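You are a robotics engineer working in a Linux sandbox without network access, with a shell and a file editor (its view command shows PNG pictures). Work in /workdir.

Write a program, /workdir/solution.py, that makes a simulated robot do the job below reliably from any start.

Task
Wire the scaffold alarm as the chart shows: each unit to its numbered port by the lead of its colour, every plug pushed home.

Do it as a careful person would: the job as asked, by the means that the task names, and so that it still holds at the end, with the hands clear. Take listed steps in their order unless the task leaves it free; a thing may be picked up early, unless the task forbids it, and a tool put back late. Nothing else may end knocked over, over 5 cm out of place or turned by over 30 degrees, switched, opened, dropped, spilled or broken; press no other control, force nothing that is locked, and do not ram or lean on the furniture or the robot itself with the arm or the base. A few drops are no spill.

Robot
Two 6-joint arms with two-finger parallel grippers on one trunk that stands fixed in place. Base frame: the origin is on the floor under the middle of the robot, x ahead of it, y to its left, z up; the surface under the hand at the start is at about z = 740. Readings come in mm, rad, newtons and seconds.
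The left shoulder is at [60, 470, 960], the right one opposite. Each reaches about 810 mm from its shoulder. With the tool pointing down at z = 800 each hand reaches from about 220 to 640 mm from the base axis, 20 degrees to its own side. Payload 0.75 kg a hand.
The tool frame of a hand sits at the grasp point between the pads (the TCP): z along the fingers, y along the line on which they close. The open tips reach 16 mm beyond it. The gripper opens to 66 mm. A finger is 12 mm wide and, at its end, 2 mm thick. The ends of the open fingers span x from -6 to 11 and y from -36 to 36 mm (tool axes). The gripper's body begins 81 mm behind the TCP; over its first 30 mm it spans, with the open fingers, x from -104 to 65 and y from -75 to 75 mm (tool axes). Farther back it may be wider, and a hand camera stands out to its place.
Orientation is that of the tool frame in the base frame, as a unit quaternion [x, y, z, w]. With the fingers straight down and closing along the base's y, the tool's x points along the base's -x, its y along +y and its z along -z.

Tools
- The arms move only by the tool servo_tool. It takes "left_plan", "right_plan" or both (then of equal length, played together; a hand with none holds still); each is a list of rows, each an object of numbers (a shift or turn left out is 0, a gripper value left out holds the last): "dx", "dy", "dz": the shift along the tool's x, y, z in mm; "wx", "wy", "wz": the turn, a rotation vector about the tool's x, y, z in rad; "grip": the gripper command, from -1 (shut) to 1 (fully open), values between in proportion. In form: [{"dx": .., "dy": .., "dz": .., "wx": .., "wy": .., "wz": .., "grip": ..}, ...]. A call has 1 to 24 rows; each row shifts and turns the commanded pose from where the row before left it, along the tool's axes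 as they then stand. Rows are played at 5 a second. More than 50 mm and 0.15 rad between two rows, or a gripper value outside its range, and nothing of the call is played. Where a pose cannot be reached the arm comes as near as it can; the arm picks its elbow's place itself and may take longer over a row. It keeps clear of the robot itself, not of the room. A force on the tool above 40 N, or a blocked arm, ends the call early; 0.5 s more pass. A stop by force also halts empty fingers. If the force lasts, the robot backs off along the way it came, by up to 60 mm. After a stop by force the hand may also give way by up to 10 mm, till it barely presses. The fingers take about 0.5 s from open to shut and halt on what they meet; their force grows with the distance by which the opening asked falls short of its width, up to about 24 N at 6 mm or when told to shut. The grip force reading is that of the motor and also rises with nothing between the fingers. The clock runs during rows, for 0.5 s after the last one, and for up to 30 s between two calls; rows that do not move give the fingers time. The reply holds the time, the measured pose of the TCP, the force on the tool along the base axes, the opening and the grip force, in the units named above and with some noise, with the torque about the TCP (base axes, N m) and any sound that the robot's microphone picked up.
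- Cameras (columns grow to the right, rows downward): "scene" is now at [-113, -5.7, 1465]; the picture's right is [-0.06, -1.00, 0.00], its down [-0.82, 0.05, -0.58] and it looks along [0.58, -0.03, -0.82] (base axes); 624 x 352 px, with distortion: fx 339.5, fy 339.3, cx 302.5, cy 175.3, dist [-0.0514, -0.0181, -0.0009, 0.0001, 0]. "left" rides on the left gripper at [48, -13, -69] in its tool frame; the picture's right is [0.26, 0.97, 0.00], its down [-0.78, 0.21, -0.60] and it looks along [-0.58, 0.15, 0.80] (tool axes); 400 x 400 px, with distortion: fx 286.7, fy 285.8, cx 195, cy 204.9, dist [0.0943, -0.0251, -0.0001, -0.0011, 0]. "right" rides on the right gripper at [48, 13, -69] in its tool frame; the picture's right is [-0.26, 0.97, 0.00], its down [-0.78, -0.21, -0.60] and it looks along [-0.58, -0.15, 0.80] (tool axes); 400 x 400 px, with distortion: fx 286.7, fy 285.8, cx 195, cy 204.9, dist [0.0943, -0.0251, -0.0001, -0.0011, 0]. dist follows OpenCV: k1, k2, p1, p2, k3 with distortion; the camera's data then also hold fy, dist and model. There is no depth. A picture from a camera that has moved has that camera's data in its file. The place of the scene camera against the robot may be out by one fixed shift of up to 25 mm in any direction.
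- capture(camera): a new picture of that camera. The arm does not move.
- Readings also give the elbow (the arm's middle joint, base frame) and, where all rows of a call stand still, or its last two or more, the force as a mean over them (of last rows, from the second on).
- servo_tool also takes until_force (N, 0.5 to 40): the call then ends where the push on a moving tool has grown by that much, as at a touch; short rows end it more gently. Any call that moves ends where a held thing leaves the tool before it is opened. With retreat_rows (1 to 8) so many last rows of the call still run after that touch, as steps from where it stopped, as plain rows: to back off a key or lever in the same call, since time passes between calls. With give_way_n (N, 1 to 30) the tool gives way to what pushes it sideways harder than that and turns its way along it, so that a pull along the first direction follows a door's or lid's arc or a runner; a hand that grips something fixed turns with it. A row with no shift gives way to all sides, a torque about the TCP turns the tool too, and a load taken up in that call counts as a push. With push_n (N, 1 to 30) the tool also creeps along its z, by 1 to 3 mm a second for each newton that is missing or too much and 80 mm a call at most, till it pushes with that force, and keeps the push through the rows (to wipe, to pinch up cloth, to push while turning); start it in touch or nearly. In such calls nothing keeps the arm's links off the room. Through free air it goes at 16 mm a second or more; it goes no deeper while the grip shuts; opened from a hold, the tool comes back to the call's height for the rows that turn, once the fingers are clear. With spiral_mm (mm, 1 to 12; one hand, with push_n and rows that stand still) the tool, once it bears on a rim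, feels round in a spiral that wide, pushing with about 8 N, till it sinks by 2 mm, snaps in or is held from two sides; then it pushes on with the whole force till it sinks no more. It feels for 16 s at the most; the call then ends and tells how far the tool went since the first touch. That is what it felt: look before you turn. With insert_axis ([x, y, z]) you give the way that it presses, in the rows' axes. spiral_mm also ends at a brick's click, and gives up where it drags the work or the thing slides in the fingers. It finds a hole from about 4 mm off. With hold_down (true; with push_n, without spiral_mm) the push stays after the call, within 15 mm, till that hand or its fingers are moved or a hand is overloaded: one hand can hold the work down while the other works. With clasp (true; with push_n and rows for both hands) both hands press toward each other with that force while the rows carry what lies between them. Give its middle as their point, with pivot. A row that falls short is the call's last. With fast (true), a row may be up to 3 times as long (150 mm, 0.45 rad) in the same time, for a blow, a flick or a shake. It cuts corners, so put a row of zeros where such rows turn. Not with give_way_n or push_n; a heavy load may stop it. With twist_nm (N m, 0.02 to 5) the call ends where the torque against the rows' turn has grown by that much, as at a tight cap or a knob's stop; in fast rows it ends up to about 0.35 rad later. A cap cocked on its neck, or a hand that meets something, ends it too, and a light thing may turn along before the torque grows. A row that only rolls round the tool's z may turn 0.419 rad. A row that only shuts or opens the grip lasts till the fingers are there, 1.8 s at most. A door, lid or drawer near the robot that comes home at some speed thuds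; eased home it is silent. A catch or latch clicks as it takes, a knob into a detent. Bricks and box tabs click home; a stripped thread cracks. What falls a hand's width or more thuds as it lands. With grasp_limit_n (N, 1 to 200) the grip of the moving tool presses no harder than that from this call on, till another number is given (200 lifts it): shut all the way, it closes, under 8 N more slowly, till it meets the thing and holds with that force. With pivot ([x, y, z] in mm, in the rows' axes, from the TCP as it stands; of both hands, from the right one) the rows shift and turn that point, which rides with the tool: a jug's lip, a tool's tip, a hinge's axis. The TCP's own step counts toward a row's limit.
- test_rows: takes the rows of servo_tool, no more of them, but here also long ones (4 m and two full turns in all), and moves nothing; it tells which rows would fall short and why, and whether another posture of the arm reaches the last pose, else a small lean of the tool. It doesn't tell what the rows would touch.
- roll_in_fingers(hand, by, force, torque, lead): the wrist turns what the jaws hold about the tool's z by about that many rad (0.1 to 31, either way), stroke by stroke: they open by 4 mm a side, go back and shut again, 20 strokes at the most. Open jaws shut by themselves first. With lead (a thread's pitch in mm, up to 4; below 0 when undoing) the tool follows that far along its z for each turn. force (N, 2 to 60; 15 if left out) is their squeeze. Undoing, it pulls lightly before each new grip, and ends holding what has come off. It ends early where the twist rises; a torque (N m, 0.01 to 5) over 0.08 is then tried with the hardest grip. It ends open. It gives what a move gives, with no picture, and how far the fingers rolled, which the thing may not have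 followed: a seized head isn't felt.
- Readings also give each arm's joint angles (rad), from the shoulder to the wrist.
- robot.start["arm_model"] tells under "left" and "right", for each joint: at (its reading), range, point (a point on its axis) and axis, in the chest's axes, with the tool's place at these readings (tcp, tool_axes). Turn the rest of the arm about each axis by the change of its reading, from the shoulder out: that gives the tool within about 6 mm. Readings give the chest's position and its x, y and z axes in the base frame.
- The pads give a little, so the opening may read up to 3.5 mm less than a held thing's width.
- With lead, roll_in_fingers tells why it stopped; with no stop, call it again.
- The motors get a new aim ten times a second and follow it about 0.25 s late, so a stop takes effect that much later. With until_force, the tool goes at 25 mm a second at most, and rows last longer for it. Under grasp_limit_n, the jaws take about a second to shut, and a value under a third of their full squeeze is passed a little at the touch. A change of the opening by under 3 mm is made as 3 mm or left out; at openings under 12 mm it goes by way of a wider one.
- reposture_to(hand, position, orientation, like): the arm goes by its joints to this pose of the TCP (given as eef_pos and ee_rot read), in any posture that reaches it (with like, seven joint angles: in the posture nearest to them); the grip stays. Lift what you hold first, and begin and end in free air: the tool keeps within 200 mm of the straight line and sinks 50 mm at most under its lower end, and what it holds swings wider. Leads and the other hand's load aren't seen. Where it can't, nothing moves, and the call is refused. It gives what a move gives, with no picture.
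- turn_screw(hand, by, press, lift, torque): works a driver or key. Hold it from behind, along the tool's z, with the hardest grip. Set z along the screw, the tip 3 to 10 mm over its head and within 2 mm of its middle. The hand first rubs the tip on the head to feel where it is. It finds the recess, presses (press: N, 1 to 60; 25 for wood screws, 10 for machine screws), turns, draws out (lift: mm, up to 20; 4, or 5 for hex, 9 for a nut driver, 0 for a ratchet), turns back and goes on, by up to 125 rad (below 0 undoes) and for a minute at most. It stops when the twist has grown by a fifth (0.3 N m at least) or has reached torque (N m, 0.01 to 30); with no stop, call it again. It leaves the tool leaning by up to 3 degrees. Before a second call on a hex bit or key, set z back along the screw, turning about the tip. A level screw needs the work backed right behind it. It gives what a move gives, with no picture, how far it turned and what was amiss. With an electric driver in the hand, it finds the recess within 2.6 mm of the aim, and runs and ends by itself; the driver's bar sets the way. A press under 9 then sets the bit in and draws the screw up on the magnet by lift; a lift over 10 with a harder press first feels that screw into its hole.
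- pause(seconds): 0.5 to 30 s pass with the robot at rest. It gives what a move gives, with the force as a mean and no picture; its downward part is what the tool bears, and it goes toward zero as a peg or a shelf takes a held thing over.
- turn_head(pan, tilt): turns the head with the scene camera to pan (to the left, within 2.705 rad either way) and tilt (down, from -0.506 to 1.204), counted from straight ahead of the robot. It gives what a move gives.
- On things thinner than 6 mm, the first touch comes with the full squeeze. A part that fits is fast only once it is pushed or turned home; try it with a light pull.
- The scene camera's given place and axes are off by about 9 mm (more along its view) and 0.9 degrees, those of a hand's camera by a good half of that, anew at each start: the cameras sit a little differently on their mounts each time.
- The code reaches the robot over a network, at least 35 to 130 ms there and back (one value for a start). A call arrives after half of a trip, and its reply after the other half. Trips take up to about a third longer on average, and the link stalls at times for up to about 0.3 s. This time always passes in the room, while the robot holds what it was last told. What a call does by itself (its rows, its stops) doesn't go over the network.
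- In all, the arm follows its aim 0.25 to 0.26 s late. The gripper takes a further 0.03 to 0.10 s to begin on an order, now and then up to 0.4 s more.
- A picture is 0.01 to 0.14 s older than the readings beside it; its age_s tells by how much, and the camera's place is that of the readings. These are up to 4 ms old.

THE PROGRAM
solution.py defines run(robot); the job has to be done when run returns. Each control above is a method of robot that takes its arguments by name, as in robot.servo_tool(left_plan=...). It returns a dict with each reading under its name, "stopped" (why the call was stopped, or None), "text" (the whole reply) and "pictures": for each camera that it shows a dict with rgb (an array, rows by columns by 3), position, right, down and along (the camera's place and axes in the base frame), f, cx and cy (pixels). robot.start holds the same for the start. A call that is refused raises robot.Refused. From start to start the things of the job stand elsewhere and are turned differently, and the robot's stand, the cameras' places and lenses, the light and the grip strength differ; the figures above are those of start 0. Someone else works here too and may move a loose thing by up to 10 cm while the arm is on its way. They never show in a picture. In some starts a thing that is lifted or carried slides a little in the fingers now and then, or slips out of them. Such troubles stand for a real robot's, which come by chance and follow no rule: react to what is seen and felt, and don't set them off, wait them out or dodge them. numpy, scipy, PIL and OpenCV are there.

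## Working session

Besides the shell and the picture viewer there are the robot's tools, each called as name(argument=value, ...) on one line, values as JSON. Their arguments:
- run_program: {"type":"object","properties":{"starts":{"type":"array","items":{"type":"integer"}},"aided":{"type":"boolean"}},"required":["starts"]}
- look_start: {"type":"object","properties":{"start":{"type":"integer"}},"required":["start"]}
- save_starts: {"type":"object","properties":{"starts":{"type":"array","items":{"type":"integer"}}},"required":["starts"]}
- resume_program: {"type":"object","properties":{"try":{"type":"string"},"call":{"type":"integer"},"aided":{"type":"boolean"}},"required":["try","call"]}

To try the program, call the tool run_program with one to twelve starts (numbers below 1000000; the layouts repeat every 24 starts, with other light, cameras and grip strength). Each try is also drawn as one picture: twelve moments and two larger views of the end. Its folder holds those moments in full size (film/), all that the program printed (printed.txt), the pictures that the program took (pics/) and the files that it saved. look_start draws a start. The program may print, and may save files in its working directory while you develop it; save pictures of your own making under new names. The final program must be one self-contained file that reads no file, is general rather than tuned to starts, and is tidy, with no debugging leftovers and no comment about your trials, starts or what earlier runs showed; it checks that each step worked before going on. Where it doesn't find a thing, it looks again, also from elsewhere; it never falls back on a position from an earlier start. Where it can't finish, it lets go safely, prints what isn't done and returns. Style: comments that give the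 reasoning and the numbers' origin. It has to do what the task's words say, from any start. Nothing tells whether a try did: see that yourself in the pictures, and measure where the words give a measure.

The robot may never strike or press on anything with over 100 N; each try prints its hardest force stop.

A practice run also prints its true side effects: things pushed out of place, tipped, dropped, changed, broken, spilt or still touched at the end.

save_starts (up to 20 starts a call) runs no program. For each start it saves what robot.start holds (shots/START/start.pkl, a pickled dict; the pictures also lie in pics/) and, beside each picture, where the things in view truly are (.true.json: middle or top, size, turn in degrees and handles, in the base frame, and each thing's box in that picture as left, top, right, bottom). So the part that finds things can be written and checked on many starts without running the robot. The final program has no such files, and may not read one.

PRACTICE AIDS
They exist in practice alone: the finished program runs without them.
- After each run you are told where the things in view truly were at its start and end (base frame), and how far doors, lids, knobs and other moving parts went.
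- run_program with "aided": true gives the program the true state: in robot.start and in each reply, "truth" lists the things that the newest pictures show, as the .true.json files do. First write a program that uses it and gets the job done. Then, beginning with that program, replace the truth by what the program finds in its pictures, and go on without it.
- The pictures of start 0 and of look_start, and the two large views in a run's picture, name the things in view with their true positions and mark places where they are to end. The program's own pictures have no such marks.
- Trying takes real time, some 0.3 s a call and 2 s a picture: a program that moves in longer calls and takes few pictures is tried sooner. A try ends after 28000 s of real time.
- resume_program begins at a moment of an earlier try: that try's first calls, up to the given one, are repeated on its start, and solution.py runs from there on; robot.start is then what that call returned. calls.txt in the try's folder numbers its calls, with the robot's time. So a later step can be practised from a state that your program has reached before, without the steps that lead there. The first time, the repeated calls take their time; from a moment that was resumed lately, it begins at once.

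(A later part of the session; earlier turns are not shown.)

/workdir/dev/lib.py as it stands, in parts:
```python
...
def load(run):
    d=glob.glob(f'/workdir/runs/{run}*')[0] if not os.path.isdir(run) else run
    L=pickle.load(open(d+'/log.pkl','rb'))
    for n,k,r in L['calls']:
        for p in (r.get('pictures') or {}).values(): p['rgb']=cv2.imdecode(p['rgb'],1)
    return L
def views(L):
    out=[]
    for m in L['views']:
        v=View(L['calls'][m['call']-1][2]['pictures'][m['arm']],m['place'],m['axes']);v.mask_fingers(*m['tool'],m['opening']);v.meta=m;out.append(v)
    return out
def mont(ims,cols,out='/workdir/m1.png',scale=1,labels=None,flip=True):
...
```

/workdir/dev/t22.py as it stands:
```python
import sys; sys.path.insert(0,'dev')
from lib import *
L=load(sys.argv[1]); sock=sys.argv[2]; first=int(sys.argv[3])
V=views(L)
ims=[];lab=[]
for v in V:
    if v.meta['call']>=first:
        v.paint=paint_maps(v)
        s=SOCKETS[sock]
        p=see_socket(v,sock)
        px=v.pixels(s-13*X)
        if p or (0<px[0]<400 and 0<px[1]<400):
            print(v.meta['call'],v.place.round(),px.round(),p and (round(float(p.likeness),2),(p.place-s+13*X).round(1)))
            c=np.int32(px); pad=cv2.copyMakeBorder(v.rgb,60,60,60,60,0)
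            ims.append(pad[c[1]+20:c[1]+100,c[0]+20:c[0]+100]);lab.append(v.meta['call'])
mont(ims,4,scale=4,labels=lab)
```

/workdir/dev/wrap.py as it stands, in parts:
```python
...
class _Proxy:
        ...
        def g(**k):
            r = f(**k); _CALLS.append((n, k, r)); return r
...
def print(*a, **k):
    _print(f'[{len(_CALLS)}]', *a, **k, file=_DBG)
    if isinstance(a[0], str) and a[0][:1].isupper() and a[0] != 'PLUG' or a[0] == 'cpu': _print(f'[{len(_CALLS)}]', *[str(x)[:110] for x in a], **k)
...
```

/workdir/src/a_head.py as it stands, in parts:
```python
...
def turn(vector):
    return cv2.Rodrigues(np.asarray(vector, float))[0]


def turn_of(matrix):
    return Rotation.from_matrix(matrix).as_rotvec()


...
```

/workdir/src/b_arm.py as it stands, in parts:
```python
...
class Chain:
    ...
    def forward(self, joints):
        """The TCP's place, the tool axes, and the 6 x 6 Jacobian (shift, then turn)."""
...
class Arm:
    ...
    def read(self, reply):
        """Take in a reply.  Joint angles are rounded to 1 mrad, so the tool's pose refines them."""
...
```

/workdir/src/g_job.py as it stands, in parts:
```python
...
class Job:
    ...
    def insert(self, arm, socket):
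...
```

```bash
cd /workdir && cat > dev/t7.py <<'E'
exec(open('dev/lib.py').read())
L=pickle.load(open(glob.glob(f'/workdir/runs/{sys.argv[1]}*')[0]+'/log.pkl','rb'));arm=sys.argv[2]
for i in eval(sys.argv[3]):
    n,k,r=L['calls'][i-1]
    if n in('capture','test_rows'): print(i,n);continue
    print(i,round(r['t'],1),np.array(r[arm+'_eef_pos']),'F',np.array(r[arm+'_contact_force']).round(),r[arm+'_gripper_width'],r[arm+'_finger_force'],np.array(r[arm+'_joint angles'])[[0,1,3,4,5,6]] if len(sys.argv)>4 else '',(r['stopped'] or '')[:16],r.get('heard') or '')
E
cat > dev/g.sh <<'E'
#!/bin/bash
# g.sh RUN FROM TO [all]
if [ -z "$4" ]; then grep -v -e "  down [83] " -e "  down -1" -e "push [24567] " /workdir/runs/$1*/dbg.txt; else cat /workdir/runs/$1*/dbg.txt; fi | awk -F'[][]' -v a=$2 -v b=$3 '($2>=a && $2<=b)' | sed 's/the force on the tool passed.*/40N/; s/yaw, tilt, roll/ytr/; s/ rest None//' | cut -c1-150
E
chmod +x dev/g.sh; python3 dev/t7.py 016_start166 left 'range(137,146)'; dev/g.sh 016_start145 340 362; python3 dev/t7.py 016_start145 left 'range(355,364)';  dev/g.sh 016_start150 372 387; python3 dev/t7.py 016_start150 right 'range(380,389)'
```

```text
137 236.2 [420.7  -0.8 793.2] F [-16.   6.   2.] 11.7 32.8   
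138 237.0 [422.1  -0.7 793.1] F [-23.   9.  -1.] 11.7 32.7   
139 237.8 [423.5  -0.4 793. ] F [-24.   2.  -1.] 11.7 33.0   
140 239.1 [423.9  -1.  793.5] F [ 6. -9. -1.] 11.7 32.5   snap
141 240.7 [422.6  -0.8 793.5] F [-0.  2. -4.] 12.0 33.0  stopped in row 5 
142 242.5 [420.1  -1.2 795.8] F [ 1. -5.  3.] 12.0 33.0  stopped in row 6 
143 243.9 [420.8  -1.4 795.8] F [ 1. -3.  1.] 20.0 0.0   
144 246.3 [387.3  -0.5 850.9] F [  7. -12.  -4.] 20.0 0.1   
145 248.7 [349.    3.3 905.9] F [-8. 14. -1.] 65.5 0.1   
[342]    above 17 [ 1.   0.7 16.5]
[346]    down -4 [-0.2 -2.  -1.1] 7
[347]    width 11.9 F [ 2. -3.  8.]
[349]    held 11.9 pin [1.1 0.2 1.2] pitch 1 0.69 grip [-3.4 -0.2  4. ]
[352]    near (0, 0) [-2.5 -0.3 -0.1]
[358]    push 8 24 [ 8.7  0.3 -1.1] [-20.  -4.  -5.]  
[358]    jammed [ 19. -12.]
[360] Trying again: stopped in row 5 (left hand): 40N
[361] Letting go where the hand is: stopped in row 5 (left hand): 40N
355 545.5 [530.7  75.2 788.2] F [-21.  11.   1.] 11.9 29.0   
356 546.3 [531.4  74.9 788.6] F [-25.   9.   2.] 11.9 28.8   
357 547.1 [533.   74.8 788.4] F [-33.  10.  -1.] 11.9 29.0   
358 547.9 [534.5  75.1 788.2] F [-32.   6.  -2.] 11.9 29.0   
359 549.1 [534.7  75.2 788.4] F [-3.  2. -2.] 11.9 29.0   
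360 551.0 [533.7  76.2 788.4] F [-2.  3. -3.] 11.9 28.9  stopped in row 5 
361 552.6 [533.2  76.5 788.8] F [-4.  5. -5.] 12.0 29.1  stopped in row 5 
362 554.0 [532.7  76.8 788.6] F [-4.  3.  0.] 20.0 0.2   
363 556.4 [494.9  77.6 839.9] F [12. -8. -3.] 20.0 0.1   
[374]    held 11.8 pin [ 0.2 -0.4  0.2] pitch -1 0.62 grip [-2.   0.4  3.8]
[377]    near (0, 0) [-1.3  0.5 -0.3]
[383]    push 8 24 [ 8.  -0.4 -0.9] [-18.   9.  -4.]  
[383]    jammed [25.  6.]
[385] Trying again: stopped in row 6 (right hand): 40N
[386] Letting go where the hand is: stopped in row 5 (right hand): 40N
380 559.8 [475.4 -32.7 788.3] F [-18. -10.   5.] 11.8 33.0   
381 560.5 [476.8 -32.5 788.7] F [-26. -16.   4.] 11.8 32.8   
382 561.3 [478.4 -32.7 788.8] F [-16.   4.   0.] 11.8 33.3   
383 562.1 [479.9 -33.3 788.8] F [-27.  -3.  -1.] 11.8 33.3   
384 563.3 [480.1 -32.8 788.9] F [ 3.  4. -1.] 11.8 32.8   snap
385 565.2 [478.6 -34.2 790.1] F [-2. -4. -2.] 11.9 33.1  stopped in row 6 
386 566.8 [477.6 -35.  791.4] F [-6. -9. -4.] 12.0 33.0  stopped in row 5 
387 568.1 [477.3 -35.3 791.4] F [-6. -8.  1.] 19.9 0.2   
388 570.5 [439.2 -35.6 833.7] F [ 8. 10. -5.] 19.9 0.2   
```

```bash
cd /workdir && dev/g.sh 016_start145 333 340;dev/g.sh 016_start145 352 359 all; dev/g.sh 016_start145 362 372;  dev/g.sh 016_start145 535 613 | grep -v "inspect [A-Z]" | grep -v -e "inspect port [125678]"; python3 - <<'E'
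import pickle
L=pickle.load(open('/workdir/runs/016_start145/log.pkl','rb'))
print([(i+1,r['heard']) for i,(n,k,r) in enumerate(L['calls']) if r.get('heard')])
E
```

```text
[336]    search green [-150.5  -48.9    1.6] 0.62 [([-159.0, -61.0], 52, 0.91)]
[336] PLUG green port 4 [-159.  -61.    6.] 52 0.91 left cost 1.78 ytr [ 52.  20. -16.]
[339]    seen [-158.7  -61.6    6.5] 51 0.8 [-0.01  0.05  1.  ]
[352]    near (0, 0) [-2.5 -0.3 -0.1]
[353]    push 2 0 [2.3 0.1 0.3] [ 0. -0. -1.]  
[354]    push 4 3 [ 3.2  0.3 -0.9] [-6.  2. -1.]  
[355]    push 5 7 [ 4.7  0.6 -1. ] [-9.  1. -2.]  
[356]    push 6 12 [ 5.6  0.2 -0.7] [-13.  -1.  -1.]  
[357]    push 7 18 [ 6.9  0.3 -0.9] [-21.   0.  -4.]  
[358]    push 8 24 [ 8.7  0.3 -1.1] [-20.  -4.  -5.]  
[358]    jammed [ 19. -12.]
[365]    search green [-14.7  19.4   0. ] 0.62 []
[365] PLUG blue port 5 [-172.   72.    6.] -93 0.78 left cost 0.65 ytr [-93.  32.   0.]
[368]    seen [-172.6   71.1    6.7] -93 0.84 [-0.03 -0.03  1.  ]
[371]    above 17 [ 2.   1.8 20.3]
[538]    inspect port 3 0.7 -0.3 0.1
[540]    inspect port 4 0.94 2.0 2.1
[540]    inspect port 3 0.72 -0.1 -0.2
[542]    inspect port 4 0.96 1.9 2.3
[542]    inspect port 3 0.76 -0.4 -0.4
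[544]    inspect port 4 0.87 0.4 1.7
[544]    inspect port 3 0.85 -1.3 -0.3
[546]    inspect port 4 0.83 -0.3 1.8
[546]    inspect port 3 0.83 -2.1 -0.1
[553] The plug in port 4 is not home.
[555]    search green [-14.9  17.5   0. ] 0.62 [([-15.0, 19.0], 0, 0.87)]
[555] PLUG green port 4 [-15.  19.  36.] 0 0.87 left cost 0.78 ytr [ 0. 28.  0.]
[558]    seen [-14.5  18.8  36.1] 0 0.88 [-0.   -0.27  0.96]
[561]    above 17 [ 0.6 -1.1 18.8]
[564]    down 0 [-0.4  1.2 -1.5] 0
[565]    width 11.9 F [-5.  4.  3.]
[566] Trying again: stopped in row 5 (left hand): 40N
[567] Letting go where the hand is: stopped in row 5 (left hand): 40N
[571]    search green [-17.6  20.    0. ] 0.62 [([-14.0, 19.0], 0, 0.86)]
[571] PLUG green port 4 [-14.  19.  36.] 0 0.86 left cost 0.53 ytr [ 0. 28.  0.]
[573]    seen [-15.9  18.9  36.2] 0 0.85 [0.   0.27 0.96]
[576]    above 17 [-0.4  0.6 16.8]
[579]    down 0 [ 0.6  0.4 -0.1] 1
[580]    width 12.0 F [-3.  4.  6.]
[588]    held 11.9 pin [-0.8  0.3 -0.7] pitch -2 0.72 grip [ 2.8 -0.3  2.7]
[591]    near (0, 0) [-2.2  0.1 -0.2]
[597]    push 8 24 [10.1  0.3 -0.3] [-16.  -9.  -4.] snap 
[598]    push 9.0 15 [10.3  0.4 -0.4] [ -4. -13.  -1.]  
[598]    home [30. -6.]
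[605]    inspect port 3 0.71 -0.2 -0.2
[607]    inspect port 4 0.96 -0.4 -0.2
[607]    inspect port 3 0.71 -0.2 0.2
[613] All sixteen plugs are home.
[613] cpu 61 pics 91
[(70, 'snap'), (108, 'snap'), (134, 'snap'), (178, 'snap'), (221, 'snap'), (248, 'snap'), (277, 'snap'), (303, 'snap'), (330, 'snap'), (388, 'snap'), (416, 'snap'), (445, 'snap'), (473, 'snap'), (502, 'snap'), (530, 'snap'), (597, 'snap')]
```

```bash
cd /workdir && python3 dev/t22.py 016_start145 'port 4' 349 | tail -20
```

```text
508 [-223.  212.  218.] [346. 292.] None
522 [-110.   50.   93.] [ 88. 177.] None
536 [-67. 513. 212.] [145. 396.] None
538 [-64. 321. 219.] [169. 325.] None
540 [-64. 147. 219.] [214. 205.] (0.94, array([-2. , -0.1,  0.1]))
542 [-64. 217. 219.] [193. 262.] (0.96, array([-1.9, -0.4,  0.4]))
544 [-152.  105.  219.] [187. 230.] (0.87, array([-0.4, -0.2, -0.2]))
546 [-184.    8.  219.] [156. 233.] (0.83, array([0.3, 1. , 0.1]))
549 [ -69. -324.  219.] [224. 340.] None
555 [-160.  -41.  214.] [217. 178.] (0.87, array([-1.5,  1.1,  0.3]))
558 [-106.    8.  143.] [198.  79.] (0.88, array([-1.4,  0.8,  0. ]))
571 [-148.   19.  217.] [172. 203.] (0.86, array([-1.4,  1.1, -0. ]))
573 [-105.    9.  141.] [196.  81.] (0.85, array([-2.8,  0.9,  0.1]))
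584 [-171.   13.   90.] [163. 233.] None
586 [-110.   15.   90.] [177. 187.] None
588 [-109.   14.   91.] [181. 185.] None
603 [-67. 514. 214.] [147. 392.] None
605 [-65. 320. 220.] [172. 322.] None
607 [-64. 148. 218.] [213. 208.] (0.96, array([ 0.4, -0.5,  0.4]))
610 [ -68. -323.  216.] [224. 344.] None
```

View /workdir/m1.png

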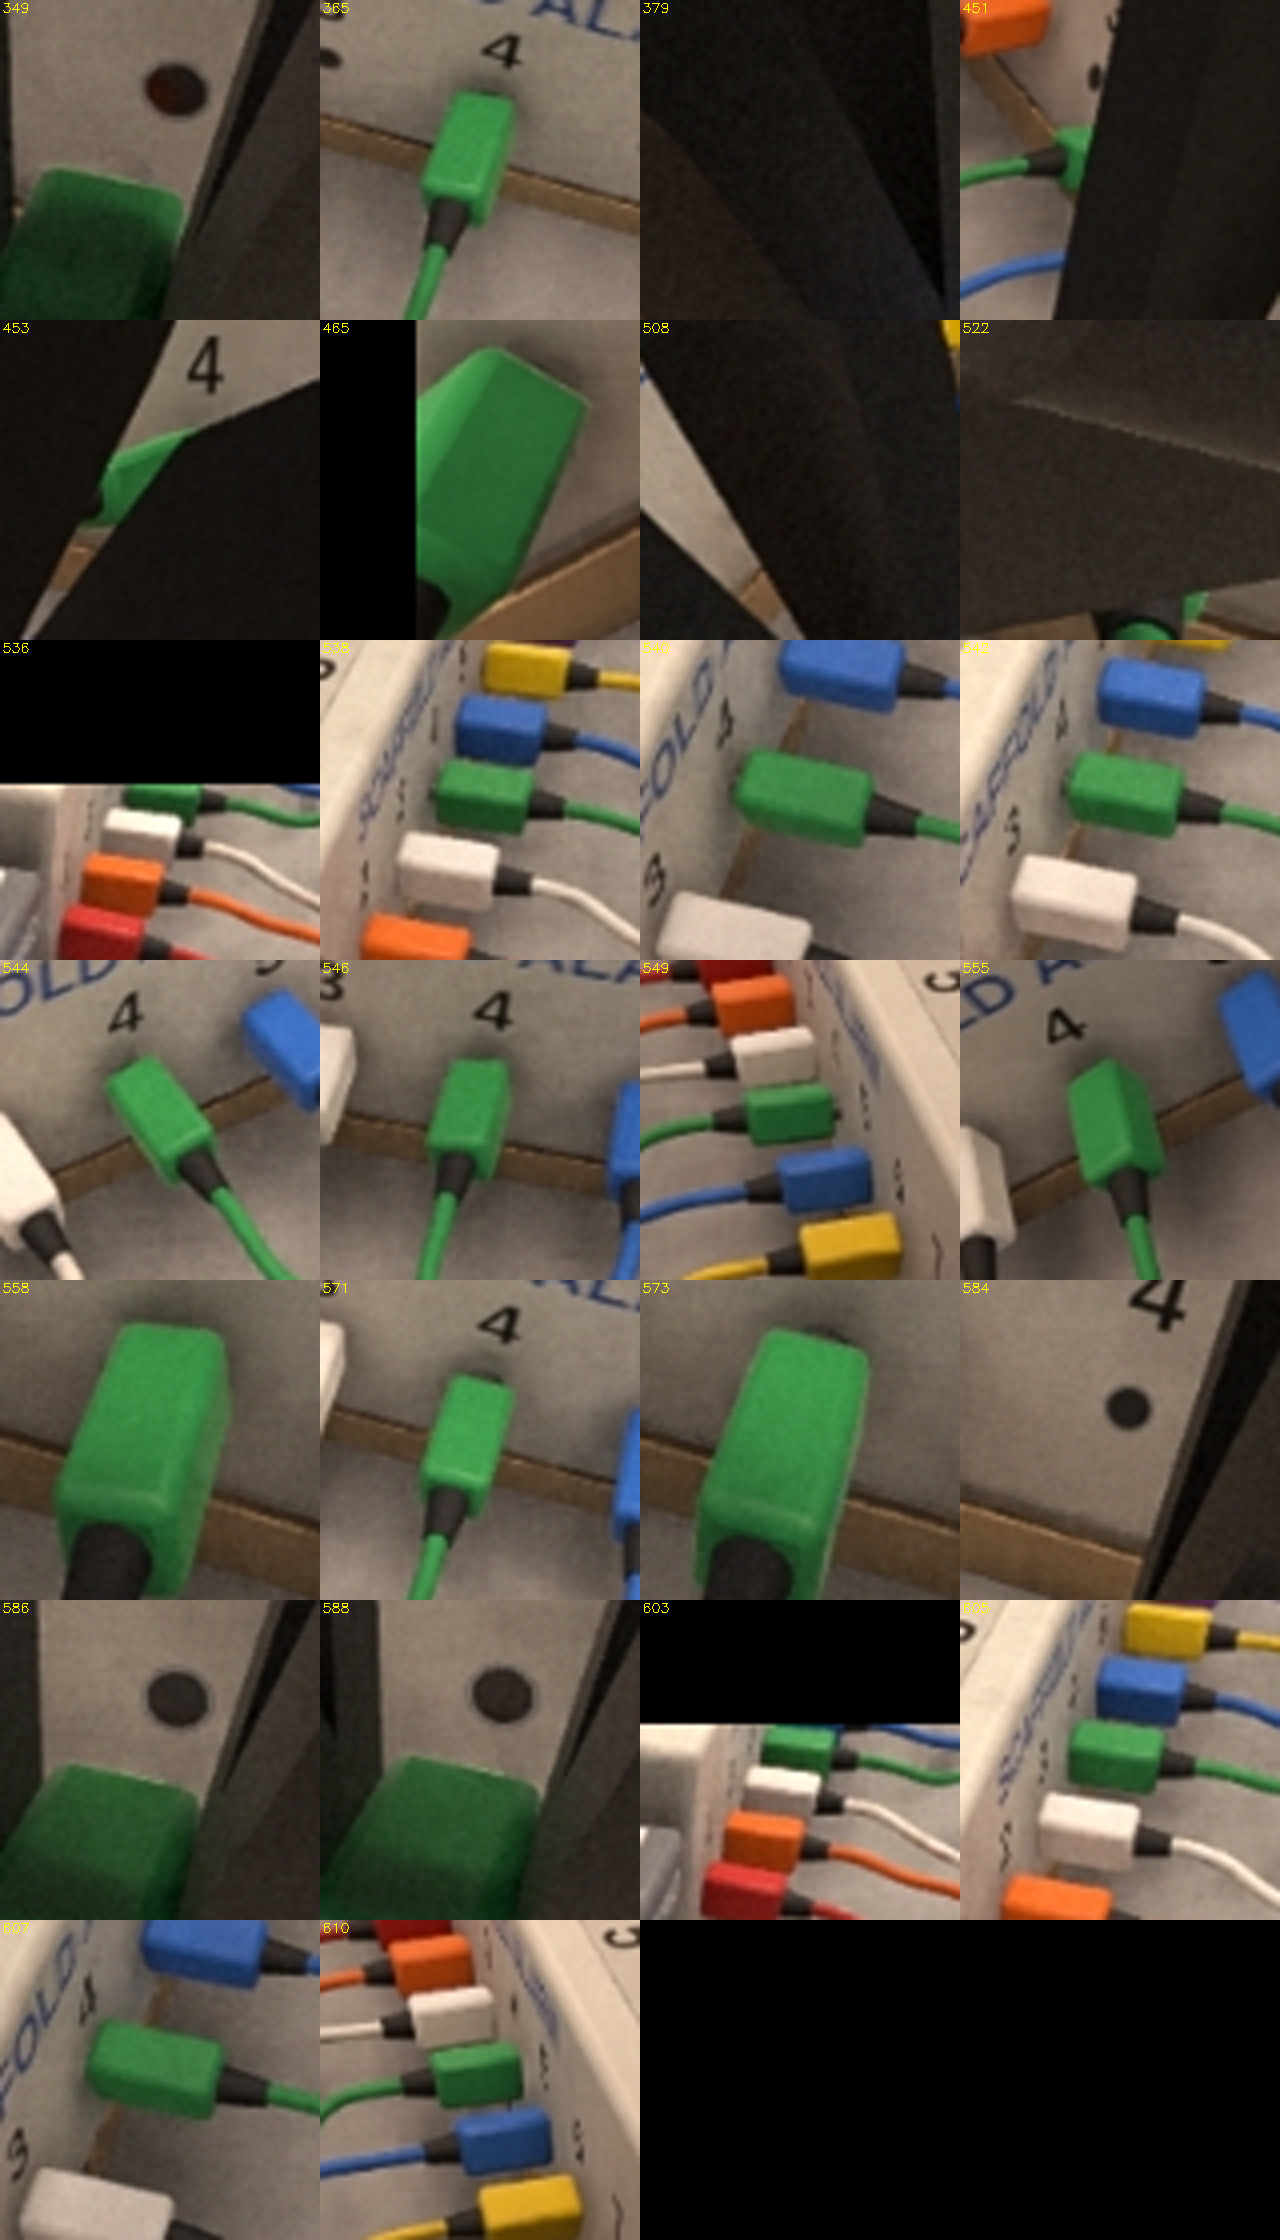

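```bash
cd /workdir && cat > dev/t25.py <<'E'
exec(open('dev/lib.py').read())
L=pickle.load(open(glob.glob(f'/workdir/runs/{sys.argv[1]}*')[0]+'/log.pkl','rb'));arm=sys.argv[2];rg=eval(sys.argv[3])
T=lambda r:(np.array(r[arm+'_eef_pos']),Rotation.from_quat(r[arm+'_ee_rot']).as_matrix())
p,R=T(L['start'])
for i,(n,k,r) in enumerate(L['calls']):
    if n=='servo_tool' and arm+'_plan' in k:
        for w in k[arm+'_plan']:
            p=p+R@[w['dx'],w['dy'],w['dz']];R=R@turn([w['wx'],w['wy'],w['wz']])
        m,M=T(r)
        if i+1 in rg: print(i+1,len(k[arm+'_plan']),m.round(),(m-p).round(1),(turn_of(M@R.T)*1000).round(),np.array(r[arm+'_contact_force']).round(),(r['stopped'] or '')[:15])
        if r['stopped']: p,R=m,M
    if n=='reposture_to' and k['hand']==arm: p,R=np.array(k['position']),Rotation.from_quat(k['orientation']).as_matrix()
E
python3 dev/t25.py 016_start166 left '[117,118,121,122,128,129,131,140,141,142,143,144,145,147,148,151,152,153,162,163,165,166,212,213,214,215,216,218,219,220,222,223]'; python3 - <<'E'
import pickle
L=pickle.load(open('/workdir/runs/016_start166/log.pkl','rb'))
print(L['calls'][140][2]['stopped']);print(L['calls'][141][2]['stopped'])
E
```

```text
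118 21 [389.  65. 808.] [-0.7  3.3 -5.9] [ 8. 10. -5.] [-6. 13.  2.] 
121 3 [390.  76. 788.] [ -6.7   5.8 -23.9] [38. 31. -1.] [  8. -14.  -4.] 
122 3 [392.  74. 778.] [-4.9  3.5 -4.9] [15. 14. -1.] [-4.  6.  4.] 
128 24 [396.   2. 856.] [ -3.7   4.1 -29.3] [46. 25.  3.] [  6. -13.  -3.] 
129 7 [396.  -0. 791.] [-1.5  1.3 -2.9] [ 5.  5. -0.] [ 1. -2.  4.] 
131 3 [401.  -2. 791.] [-2.7  2.8 -7.4] [ 7. 10.  3.] [-7. 11.  2.] 
140 3 [424.  -1. 794.] [ -2.6   4.2 -18. ] [21. 18.  1.] [ 6. -9. -1.] 
141 8 [423.  -1. 794.] [ 23.1   8.6 -28.3] [29.  3. -3.] [-0.  2. -4.] stopped in row 
142 11 [420.  -1. 796.] [60.4  4.6 11.9] [-82. -22. -19.] [ 1. -5.  3.] stopped in row 
143 3 [421.  -1. 796.] [ 0.7 -0.2  0. ] [-2. -0. -2.] [ 1. -3.  1.] 
144 9 [387.  -0. 851.] [  2.5   2.5 -15.4] [21. 14. -1.] [  7. -12.  -4.] 
145 7 [349.   3. 906.] [1.1 0.9 6.2] [-8. -8. -1.] [-8. 14. -1.] 
147 24 [337. 215. 821.] [ 1.2 -0.8  5. ] [-13.  -7.   4.] [-7.  4.  3.] 
148 4 [338. 218. 817.] [ 1.1 -2.1  6.7] [-15.  -7.  -4.] [-2.  2.  4.] 
151 5 [328. 196. 794.] [ 3.8 -1.8  7.8] [-16. -10.  -5.] [-0.  1.  4.] 
152 6 [328. 195. 781.] [ 4.1 -2.4  8.5] [-23. -12.  -3.] [-1.  1.  3.] 
153 4 [327. 197. 780.] [ 3.3 -1.4  3.9] [-15.  -6.   2.] [ 2. -0.  1.] 
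162 24 [381. 197. 867.] [1.4 1.  4.7] [-20.  -6.  -4.] [-5.  7.  1.] 
163 20 [408. 200. 803.] [ 4.6 -1.9  9.2] [-19. -14.   4.] [ 2. -1.  4.] 
165 4 [416. 199. 803.] [ 1.5 -1.4  5.7] [-15.  -3.  -6.] [-6.  6.  3.] 
166 4 [421. 199. 803.] [ 0.7 -1.9  5.9] [-17.  -7.   1.] [-4.  6.  4.] 
212 1 [427. 203. 794.] [-24.5 -10.5 -11.3] [ -5.  40. -18.] [-2. -3.  4.] stopped in row 
213 1 [430. 204. 795.] [-28.8 -12.7 -14.9] [  9.  57. -29.] [-39.   6.  -1.] 
214 1 [434. 203. 797.] [-31.  -16.9 -17.7] [ 14.  63. -46.] [-2. -2.  4.] stopped in row 
215 2 [434. 203. 798.] [ 2.   1.1 -0.4] [-0.  1. -1.] [ 5. -2.  1.] 
216 9 [399. 205. 789.] [-0.2  2.6 -9.5] [12. 17. -1.] [ 6. -5. -8.] 
218 13 [315. 205. 780.] [2.1 1.4 5.8] [-6. -7.  2.] [-2.  5.  5.] 
219 4 [316. 205. 765.] [1.9 0.7 6.1] [-4. -9. -2.] [-2.  4.  6.] 
220 3 [316. 205. 764.] [2.2 0.5 5.5] [-4. -9. -2.] [-2.  4.  5.] 
222 17 [ 309.  401. 1012.] [-1.9  1.8  0.5] [-12. -14.   4.] [-7.  1. -5.] 
stopped in row 5 (left hand): the force on the tool passed its limit at 40 N (the readings are from after the stop); the commanded pose is now the measured one
stopped in row 6 (left hand): the force on the tool passed its limit at 40 N (the readings are from after the stop); the commanded pose is now the measured one
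```

```bash
cd /workdir
dev/g.sh 016_start163 372 392; dev/g.sh 016_start163 392 720 | grep -e green -e Try | cut -c1-130 | awk '!/search.*\[\]/' | head -30; python3 - <<'E'
import sys; sys.path.insert(0,'dev')
from lib import *
L=load('016_start163')
V=views(L)
S=[v for v in V if 372<=v.meta['call']<=392 or 565<=v.meta['call']<=583]
mont([v.rgb for v in S[:10]],5,scale=0.9,labels=[v.meta['call'] for v in S])
E
```

```text
[373]    search green [-119.1 -358.5   -1.6] 0.62 [([-165.0, -52.0], 59, 0.97), ([-74.0, -392.0], -92, 0.76)]
[373] PLUG green port 4 [-165.  -52.    7.] 59 0.97 left cost 1.71 ytr [ 59.  20. -16.]
[376]    seen [-165.8  -47.4    9.2] 67 0.75 [0.1  0.28 0.95]
[379]    above 17 [-0.2 -0.  16.2]
[383]    down -4 [-2.1 -3.5  0.5] 2
[384]    width 12.4 F [-2.  2.  3.]
[387]    held 12.1 pin [-3.4  0.1  7.8] pitch 13 0.7 grip [-1.3 -0.1 -1.7]
[387] Trying again: the green plug sits badly in the fingers
[389]    put down [-123.   56.   13.]
[393]    search green [-122.6   56.4    0. ] 0.62 [([-150.0, 42.0], 134, 1.01)]
[396]    search green [ -74.2 -279.6   -1.6] 0.62 [([-150.0, 42.0], 134, 1.01), ([-58.0, -303.0], -64, 0.81)]
[396] PLUG green MOTION [ -58. -303.    7.] -64 0.81 right cost 0.44 ytr [-64.  24.   8.]
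[430]    search green [-149.7   41.7    0. ] 0.62 [([-143.0, 34.0], 137, 1.0)]
[430] PLUG green port 4 [-143.   34.    7.] 137 1.0 left cost 2.74 ytr [317.  20.   0.] rest [-125.     58.      8.93    4.19    0
[450]    search green [-121.    62.6    0. ] 0.62 [([-121.0, 42.0], 123, 0.97)]
[450] PLUG green port 4 [-121.   42.    7.] 123 0.97 left cost 2.45 ytr [303.  12.   0.] rest [-125.     58.      8.48    4.19    
[470]    search green [-118.1   64.2    0. ] 0.62 [([-119.0, 43.0], 123, 0.96)]
[470] PLUG green port 4 [-119.   43.    7.] 123 0.96 left cost 2.53 ytr [303.  12.   0.] rest [-125.     58.      8.48    4.19    
[490]    search green [-117.7   64.8    0. ] 0.62 [([-122.0, 43.0], 125, 0.96)]
[490] PLUG green port 4 [-122.   43.    8.] 125 0.96 left cost 2.43 ytr [305.  12.   0.] rest [-125.     58.      8.48    4.19    
[510]    search green [-119.9   63.5    0. ] 0.62 [([-122.0, 45.0], 122, 1.0)]
[510] PLUG green port 4 [-122.   45.    7.] 122 1.0 left cost 2.43 ytr [302.  12.   0.] rest [-125.     58.      8.48    4.19    0
[530]    search green [-121.    63.9    0. ] 0.62 [([-119.0, 46.0], 123, 0.96)]
[530] PLUG green port 4 [-119.   46.    7.] 123 0.96 left cost 2.44 ytr [303.  12.   0.] rest [-125.     58.      8.48    4.19    
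[549]    search green [-118.9   64.9    1.6] 0.62 [([-122.0, 48.0], 121, 0.63)]
[549] PLUG green port 4 [-122.   48.    6.] 121 0.63 left cost 3.14 ytr [301.  12.   0.] rest [-85.    58.     8.48   3.67   0.21 
[568]    search green [-75.7  59.7   0. ] 0.62 [([-88.0, 59.0], 91, 0.89)]
[568] PLUG green port 4 [-88.  59.   6.] 91 0.89 left cost 1.56 ytr [91. 20. -8.]
[570] Trying again: the green plug is no longer where it was
[574]    search green [-60.    0.    1.6] 0.62 [([-97.0, 64.0], 76, 0.66)]
[574] PLUG green port 4 [-97.  64.   6.] 76 0.66 left cost 0.94 ytr [76. 20. -8.]
[576] Trying again: the green plug is no longer where it was
[580]    search green [-60.    0.    1.6] 0.62 [([-96.0, 63.0], 76, 0.63)]
[580] PLUG green port 4 [-96.  63.   6.] 76 0.63 left cost 1.0 ytr [76. 20. -8.]
[582] Trying again: the green plug is no longer where it was
[643] PLUG green port 4 [-92.  65.   6.] 65 0.63 left cost 1.37 ytr [65. 24.  0.]
[646] Trying again: the green plug is no longer where it was
[714] Not done: green into port 4
```

View /workdir/m1.png

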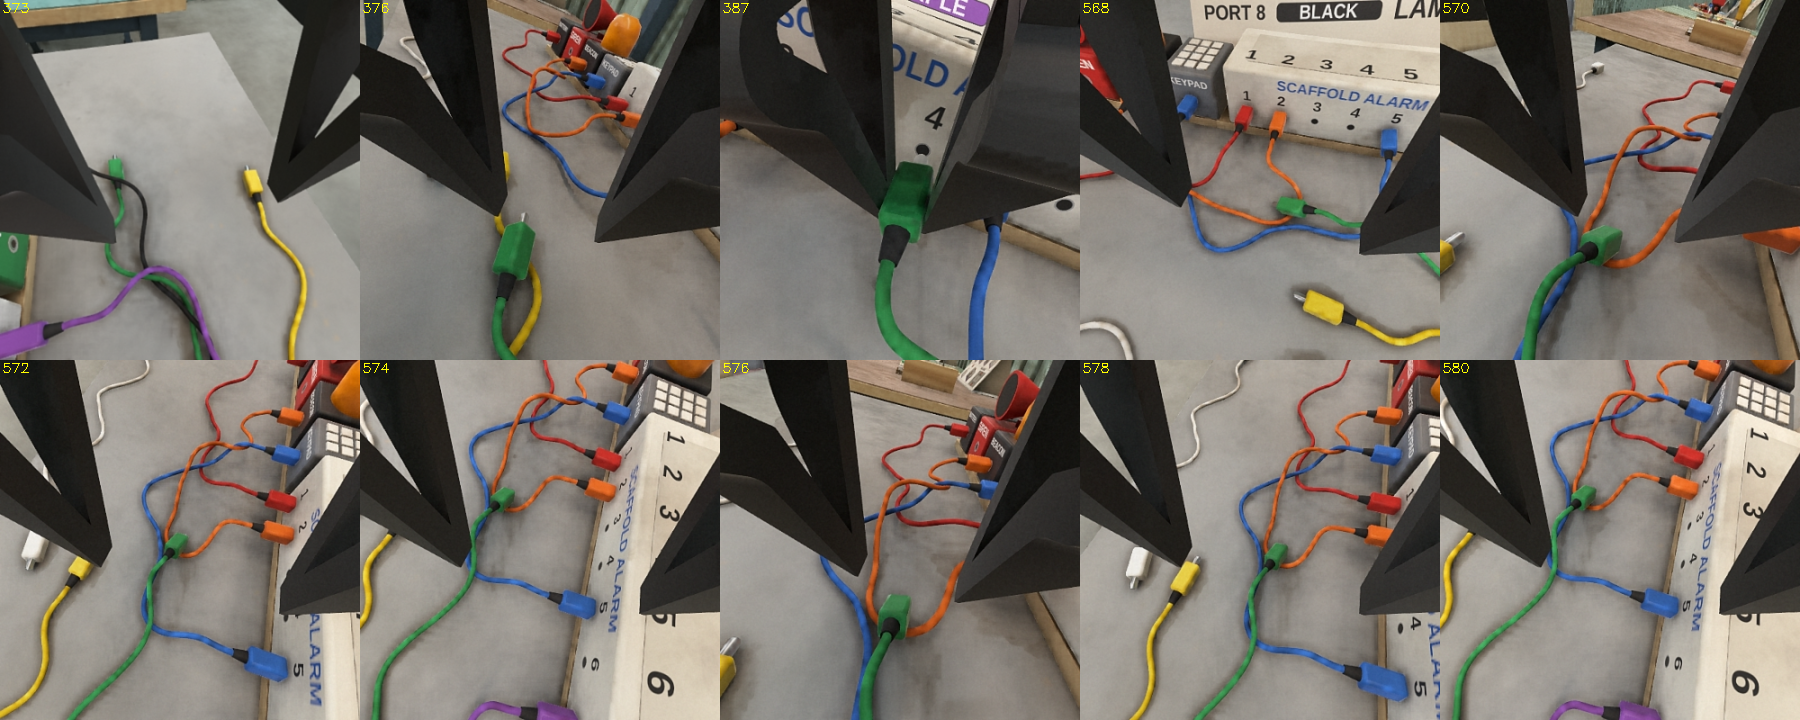

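```bash
cd /workdir && dev/g.sh 016_start162 104 120; dev/g.sh 016_start162 470 792 | awk '!/search.*\[\]/ && !/inspect/ && !/Another/ && !/near/'| cut -c1-125 | head -75
```

```text
[106]    seen [-36.3 -58.4   6.7] 86 0.89 [0.   0.04 1.  ]
[109]    above 17 [-0.1  0.7 16.1]
[113]    down -4 [ 0.2 -1.5  0.2] 7
[114]    width 12.0 F [-4. -3.  7.]
[117]    held 11.8 pin [-0.2  0.5  2.1] pitch 16 0.61 grip [ 1.  -0.5  7.2]
[117] Trying again: the purple plug sits badly in the fingers
[119]    put down [-85. -89.   8.]
[470]    seen [-235.     7.     6.6] -83 0.96 [-0.    0.01  1.  ]
[470] PLUG blue port 5 [-235.    7.    7.] -83 0.96 right cost 4.16 ytr [-83.  20. -32.]
[474]    seen [-233.7    4.1    6.5] -84 0.75 [-0.02  0.01  1.  ]
[477]    above 17 [-0.1  0.3 16.9]
[481]    down -4 [ 0.   0.3 -0.5] 6
[482]    width 14.8
[486]    width 0.0 F [-3. -5.  5.]
[486] Trying again: the fingers didn't close on the blue plug
[599] Trying again: no blue plug is to be seen
[601]    search blue [-233.7    4.1   -1.6] 0.62 [([-237.0, 5.0], -87, 0.81)]
[601] PLUG blue port 5 [-237.    5.    6.] -87 0.81 right cost 4.39 ytr [-87.  20. -32.]
[604]    seen [-236.7    4.4    6.7] -89 0.8 [-0.04 -0.    1.  ]
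[607]    above 17 [ 0.3 -0.3 18.2]
[611]    down -4 [ 0.9 -0.4 -0.5] 6
[612]    width 14.4
[616] Trying again: stopped in row 1 (right hand): 40N
[637]    search blue [-180.   180.    -1.6] 0.62 [([-242.0, 5.0], -93, 0.77)]
[637] PLUG blue port 5 [-242.    5.    7.] -93 0.77 right cost 4.37 ytr [-93.  20. -32.]
[641]    seen [-241.8    3.6    6.3] -93 0.75 [-0. -0.  1.]
[644]    above 17 [-0.9 -0.8 18.1]
[648]    down -4 [-1.3  0.  -0.3] 8
[649]    width 14.8
[653]    width 0.0 F [-4. -7.  5.]
[653] Trying again: the fingers didn't close on the blue plug
[655] PLUG yellow GATE [-212. -409.    6.] -92 0.99 right cost 1.43 ytr [-92.  28. -16.]
[657]    seen [-211.5 -413.     6.7] -92 0.82 [-0.02 -0.03  1.  ]
[660]    above 17 [-2.1  0.6 16.6]
[664]    down -4 [-1.5  1.2 -0.1] 24
[666]    width 12.0 F [ 0. -2.  3.]
[669]    held 12.0 pin [ 1.2 -0.   1.4] pitch 2 0.78 grip [-6.1  0.   5.2]
[678]    push 8 24 [ 7.3  0.2 -1.1] [-27.  -2.  -5.]  
[678]    jammed [ 26. -30.]
[686]    held 11.8 pin [ 0.  -0.4 -1.1] pitch -4 0.83 grip [-6.4  0.4  4.6]
[695]    push 8 24 [ 7.5 -0.2 -0.4] [-24.   0.  -3.]  
[696]    push 9 30 [ 8.3 -0.  -0.4] [-30.   1.  -2.]  
[697]    push 9 38 [9.9 0.  0.6] [5. 2. 2.]  stopped in row 1 (right hand): 40N
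[698]    push 9 46 [10.7  0.3  1.1] [2. 2. 3.]  stopped in row 1 (right hand): 40N
[698]    jammed [ 30. -24.]
[700] Trying again: stopped in row 5 (right hand): 40N
[702]    put down [-119. -287.    9.]
[706]    search yellow [-118.6 -287.4   -1.6] 0.62 [([-117.0, -289.0], -37, 0.86)]
[709]    search yellow [-219.9  -83.     1.6] 0.62 [([-117.0, -289.0], -37, 0.86), ([-228.0, -14.0], 53, 0.74)]
[709] PLUG yellow GATE [-117. -289.    6.] -37 0.86 right cost 0.83 ytr [-37.  32.   0.]
[712]    seen [-117.2 -287.8    6.8] -34 0.79 [-0.05 -0.02  1.  ]
[715]    above 17 [ 0.7 -2.3 16.5]
[719]    down -4 [0.7 0.6 0.1] 14
[721]    width 11.8 F [ 1.  1. -0.]
[723]    held 11.8 pin [ 0.7  0.1 -0. ] pitch 0 0.78 grip [-5.5 -0.1  2.6]
[732]    push 9.0 15 [ 9.   0.1 -0.5] [-19.  -1.  -1.]  
[732]    home [ 36. -24.]
[737]    search yellow [-228.4  -89.8    1.6] 0.62 [([-217.0, -59.0], 101, 0.8)]
[737] PLUG yellow port 6 [-217.  -59.    7.] 101 0.8 right cost 1.05 ytr [101.  24.  16.]
[739]    seen [-217.3  -61.3    7.3] 101 0.81 [-0.07  0.    1.  ]
[742]    above 17 [-1.4  0.3 16.9]
[746]    down -4 [ 0.1 -1.2  0.2] 13
[748]    width 12.0 F [-1.  0.  0.]
[751]    held 11.8 pin [ 2.6 -0.3  4.1] pitch 4 0.81 grip [-4.5  0.3  3.6]
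[760]    push 8 24 [ 8.5 -0.9 -2. ] [-23.   2.  -6.]  
[760]    jammed [21. -6.]
[768]    held 11.8 pin [-0.1 -0.1 -1.3] pitch -4 0.8 grip [-4.7  0.4  2.9]
[780]    push 8 24 [ 7.8 -0.9 -0.7] [-22.   6.  -2.]  
[781]    push 9 30 [ 8.3 -0.8 -0.9] [-30.   1.  -2.]  
[782]    push 9 38 [ 8.4 -0.8 -0.6] [5. 7. 2.]  stopped in row 1 (right hand): 40N
[783]    push 9 46 [ 9.8 -0.6 -0.7] [-33.   8.  -4.]  
[783]    jammed [25. -6.]
[785] Trying again: stopped in row 5 (right hand): 40N
[786] Letting go where the hand is: stopped in row 5 (right hand): 40N
[790]    search yellow [-19.8 -54.1   0. ] 0.62 [([-3.0, -65.0], 14, 0.71)]
[790] Trying again: the yellow plug can't be taken where it lies
[790] Trying again: the yellow plug can't be taken where it lies
[790] Trying again: the yellow plug can't be taken where it lies
[790] Trying again: the yellow plug can't be taken where it lies
[790] Trying again: the yellow plug can't be taken where it lies
```

```bash
cd /workdir && python3 - <<'E'
import sys; sys.path.insert(0,'dev')
from lib import *
L=load('016_start162')
V=views(L)
S=[v for v in V if v.meta['call'] in (106,117,474,641,669,686,751,768,790)]
print([(i+1,r['heard']) for i,(n,k,r) in enumerate(L['calls']) if r.get('heard') and i>600])
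S+=[v for v in V if v.meta['call']>=903][:1]
mont([v.rgb for v in S[:10]],5,scale=0.9,labels=[v.meta['call'] for v in S])
E
for r in 145 146 150 162 163 166; do echo $r $(grep "push.*snap" runs/016_start$r/dbg.txt | awk '{print $4}' | tr '\n' ' ') jam $(grep -c jammed runs/016_start$r/dbg.txt) miss $(grep -c missed runs/016_start$r/dbg.txt); done; dev/g.sh 016_start162 675 699 all | grep push
```

```text
[(731, 'snap')]
145 18 18 18 24 24 24 24 18 24 24 24 24 18 24 18 24 jam 3 miss 1
146 12 24 12 24 24 18 18 18 18 18 12 24 18 30 24 24 jam 3 miss 3
150 24 18 18 18 18 24 24 24 18 24 18 24 24 24 24 24 jam 6 miss 0
162 24 18 18 30 18 24 24 24 24 24 12 18 24 18 jam 6 miss 1
163 24 18 18 24 24 24 18 18 24 24 24 18 18 24 12 jam 2 miss 2
166 24 24 18 18 jam 3 miss 1
[675]    push 5 7 [ 5.1  0.3 -1.2] [-5. -0. -3.]  
[676]    push 6 12 [ 5.5  0.1 -1.2] [-9.  2. -4.]  
[677]    push 7 18 [ 6.6  0.1 -1.2] [-19.  -1.  -4.]  
[678]    push 8 24 [ 7.3  0.2 -1.1] [-27.  -2.  -5.]  
[690]    push 2 0 [-0.  -0.4 -0.4] [-0. -0.  0.]  
[691]    push 4 3 [ 3.   0.1 -0.3] [-2.  0.  0.]  
[692]    push 5 7 [ 4.9  0.2 -0.1] [-3. -1.  2.]  
[693]    push 6 12 [ 6.  -0.  -0.3] [-8.  0. -2.]  
[694]    push 7 18 [ 7.  -0.1 -0.6] [-16.   1.  -1.]  
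[695]    push 8 24 [ 7.5 -0.2 -0.4] [-24.   0.  -3.]  
[696]    push 9 30 [ 8.3 -0.  -0.4] [-30.   1.  -2.]  
[697]    push 9 38 [9.9 0.  0.6] [5. 2. 2.]  stopped in row 1 (right hand): 40N
[698]    push 9 46 [10.7  0.3  1.1] [2. 2. 3.]  stopped in row 1 (right hand): 40N
```

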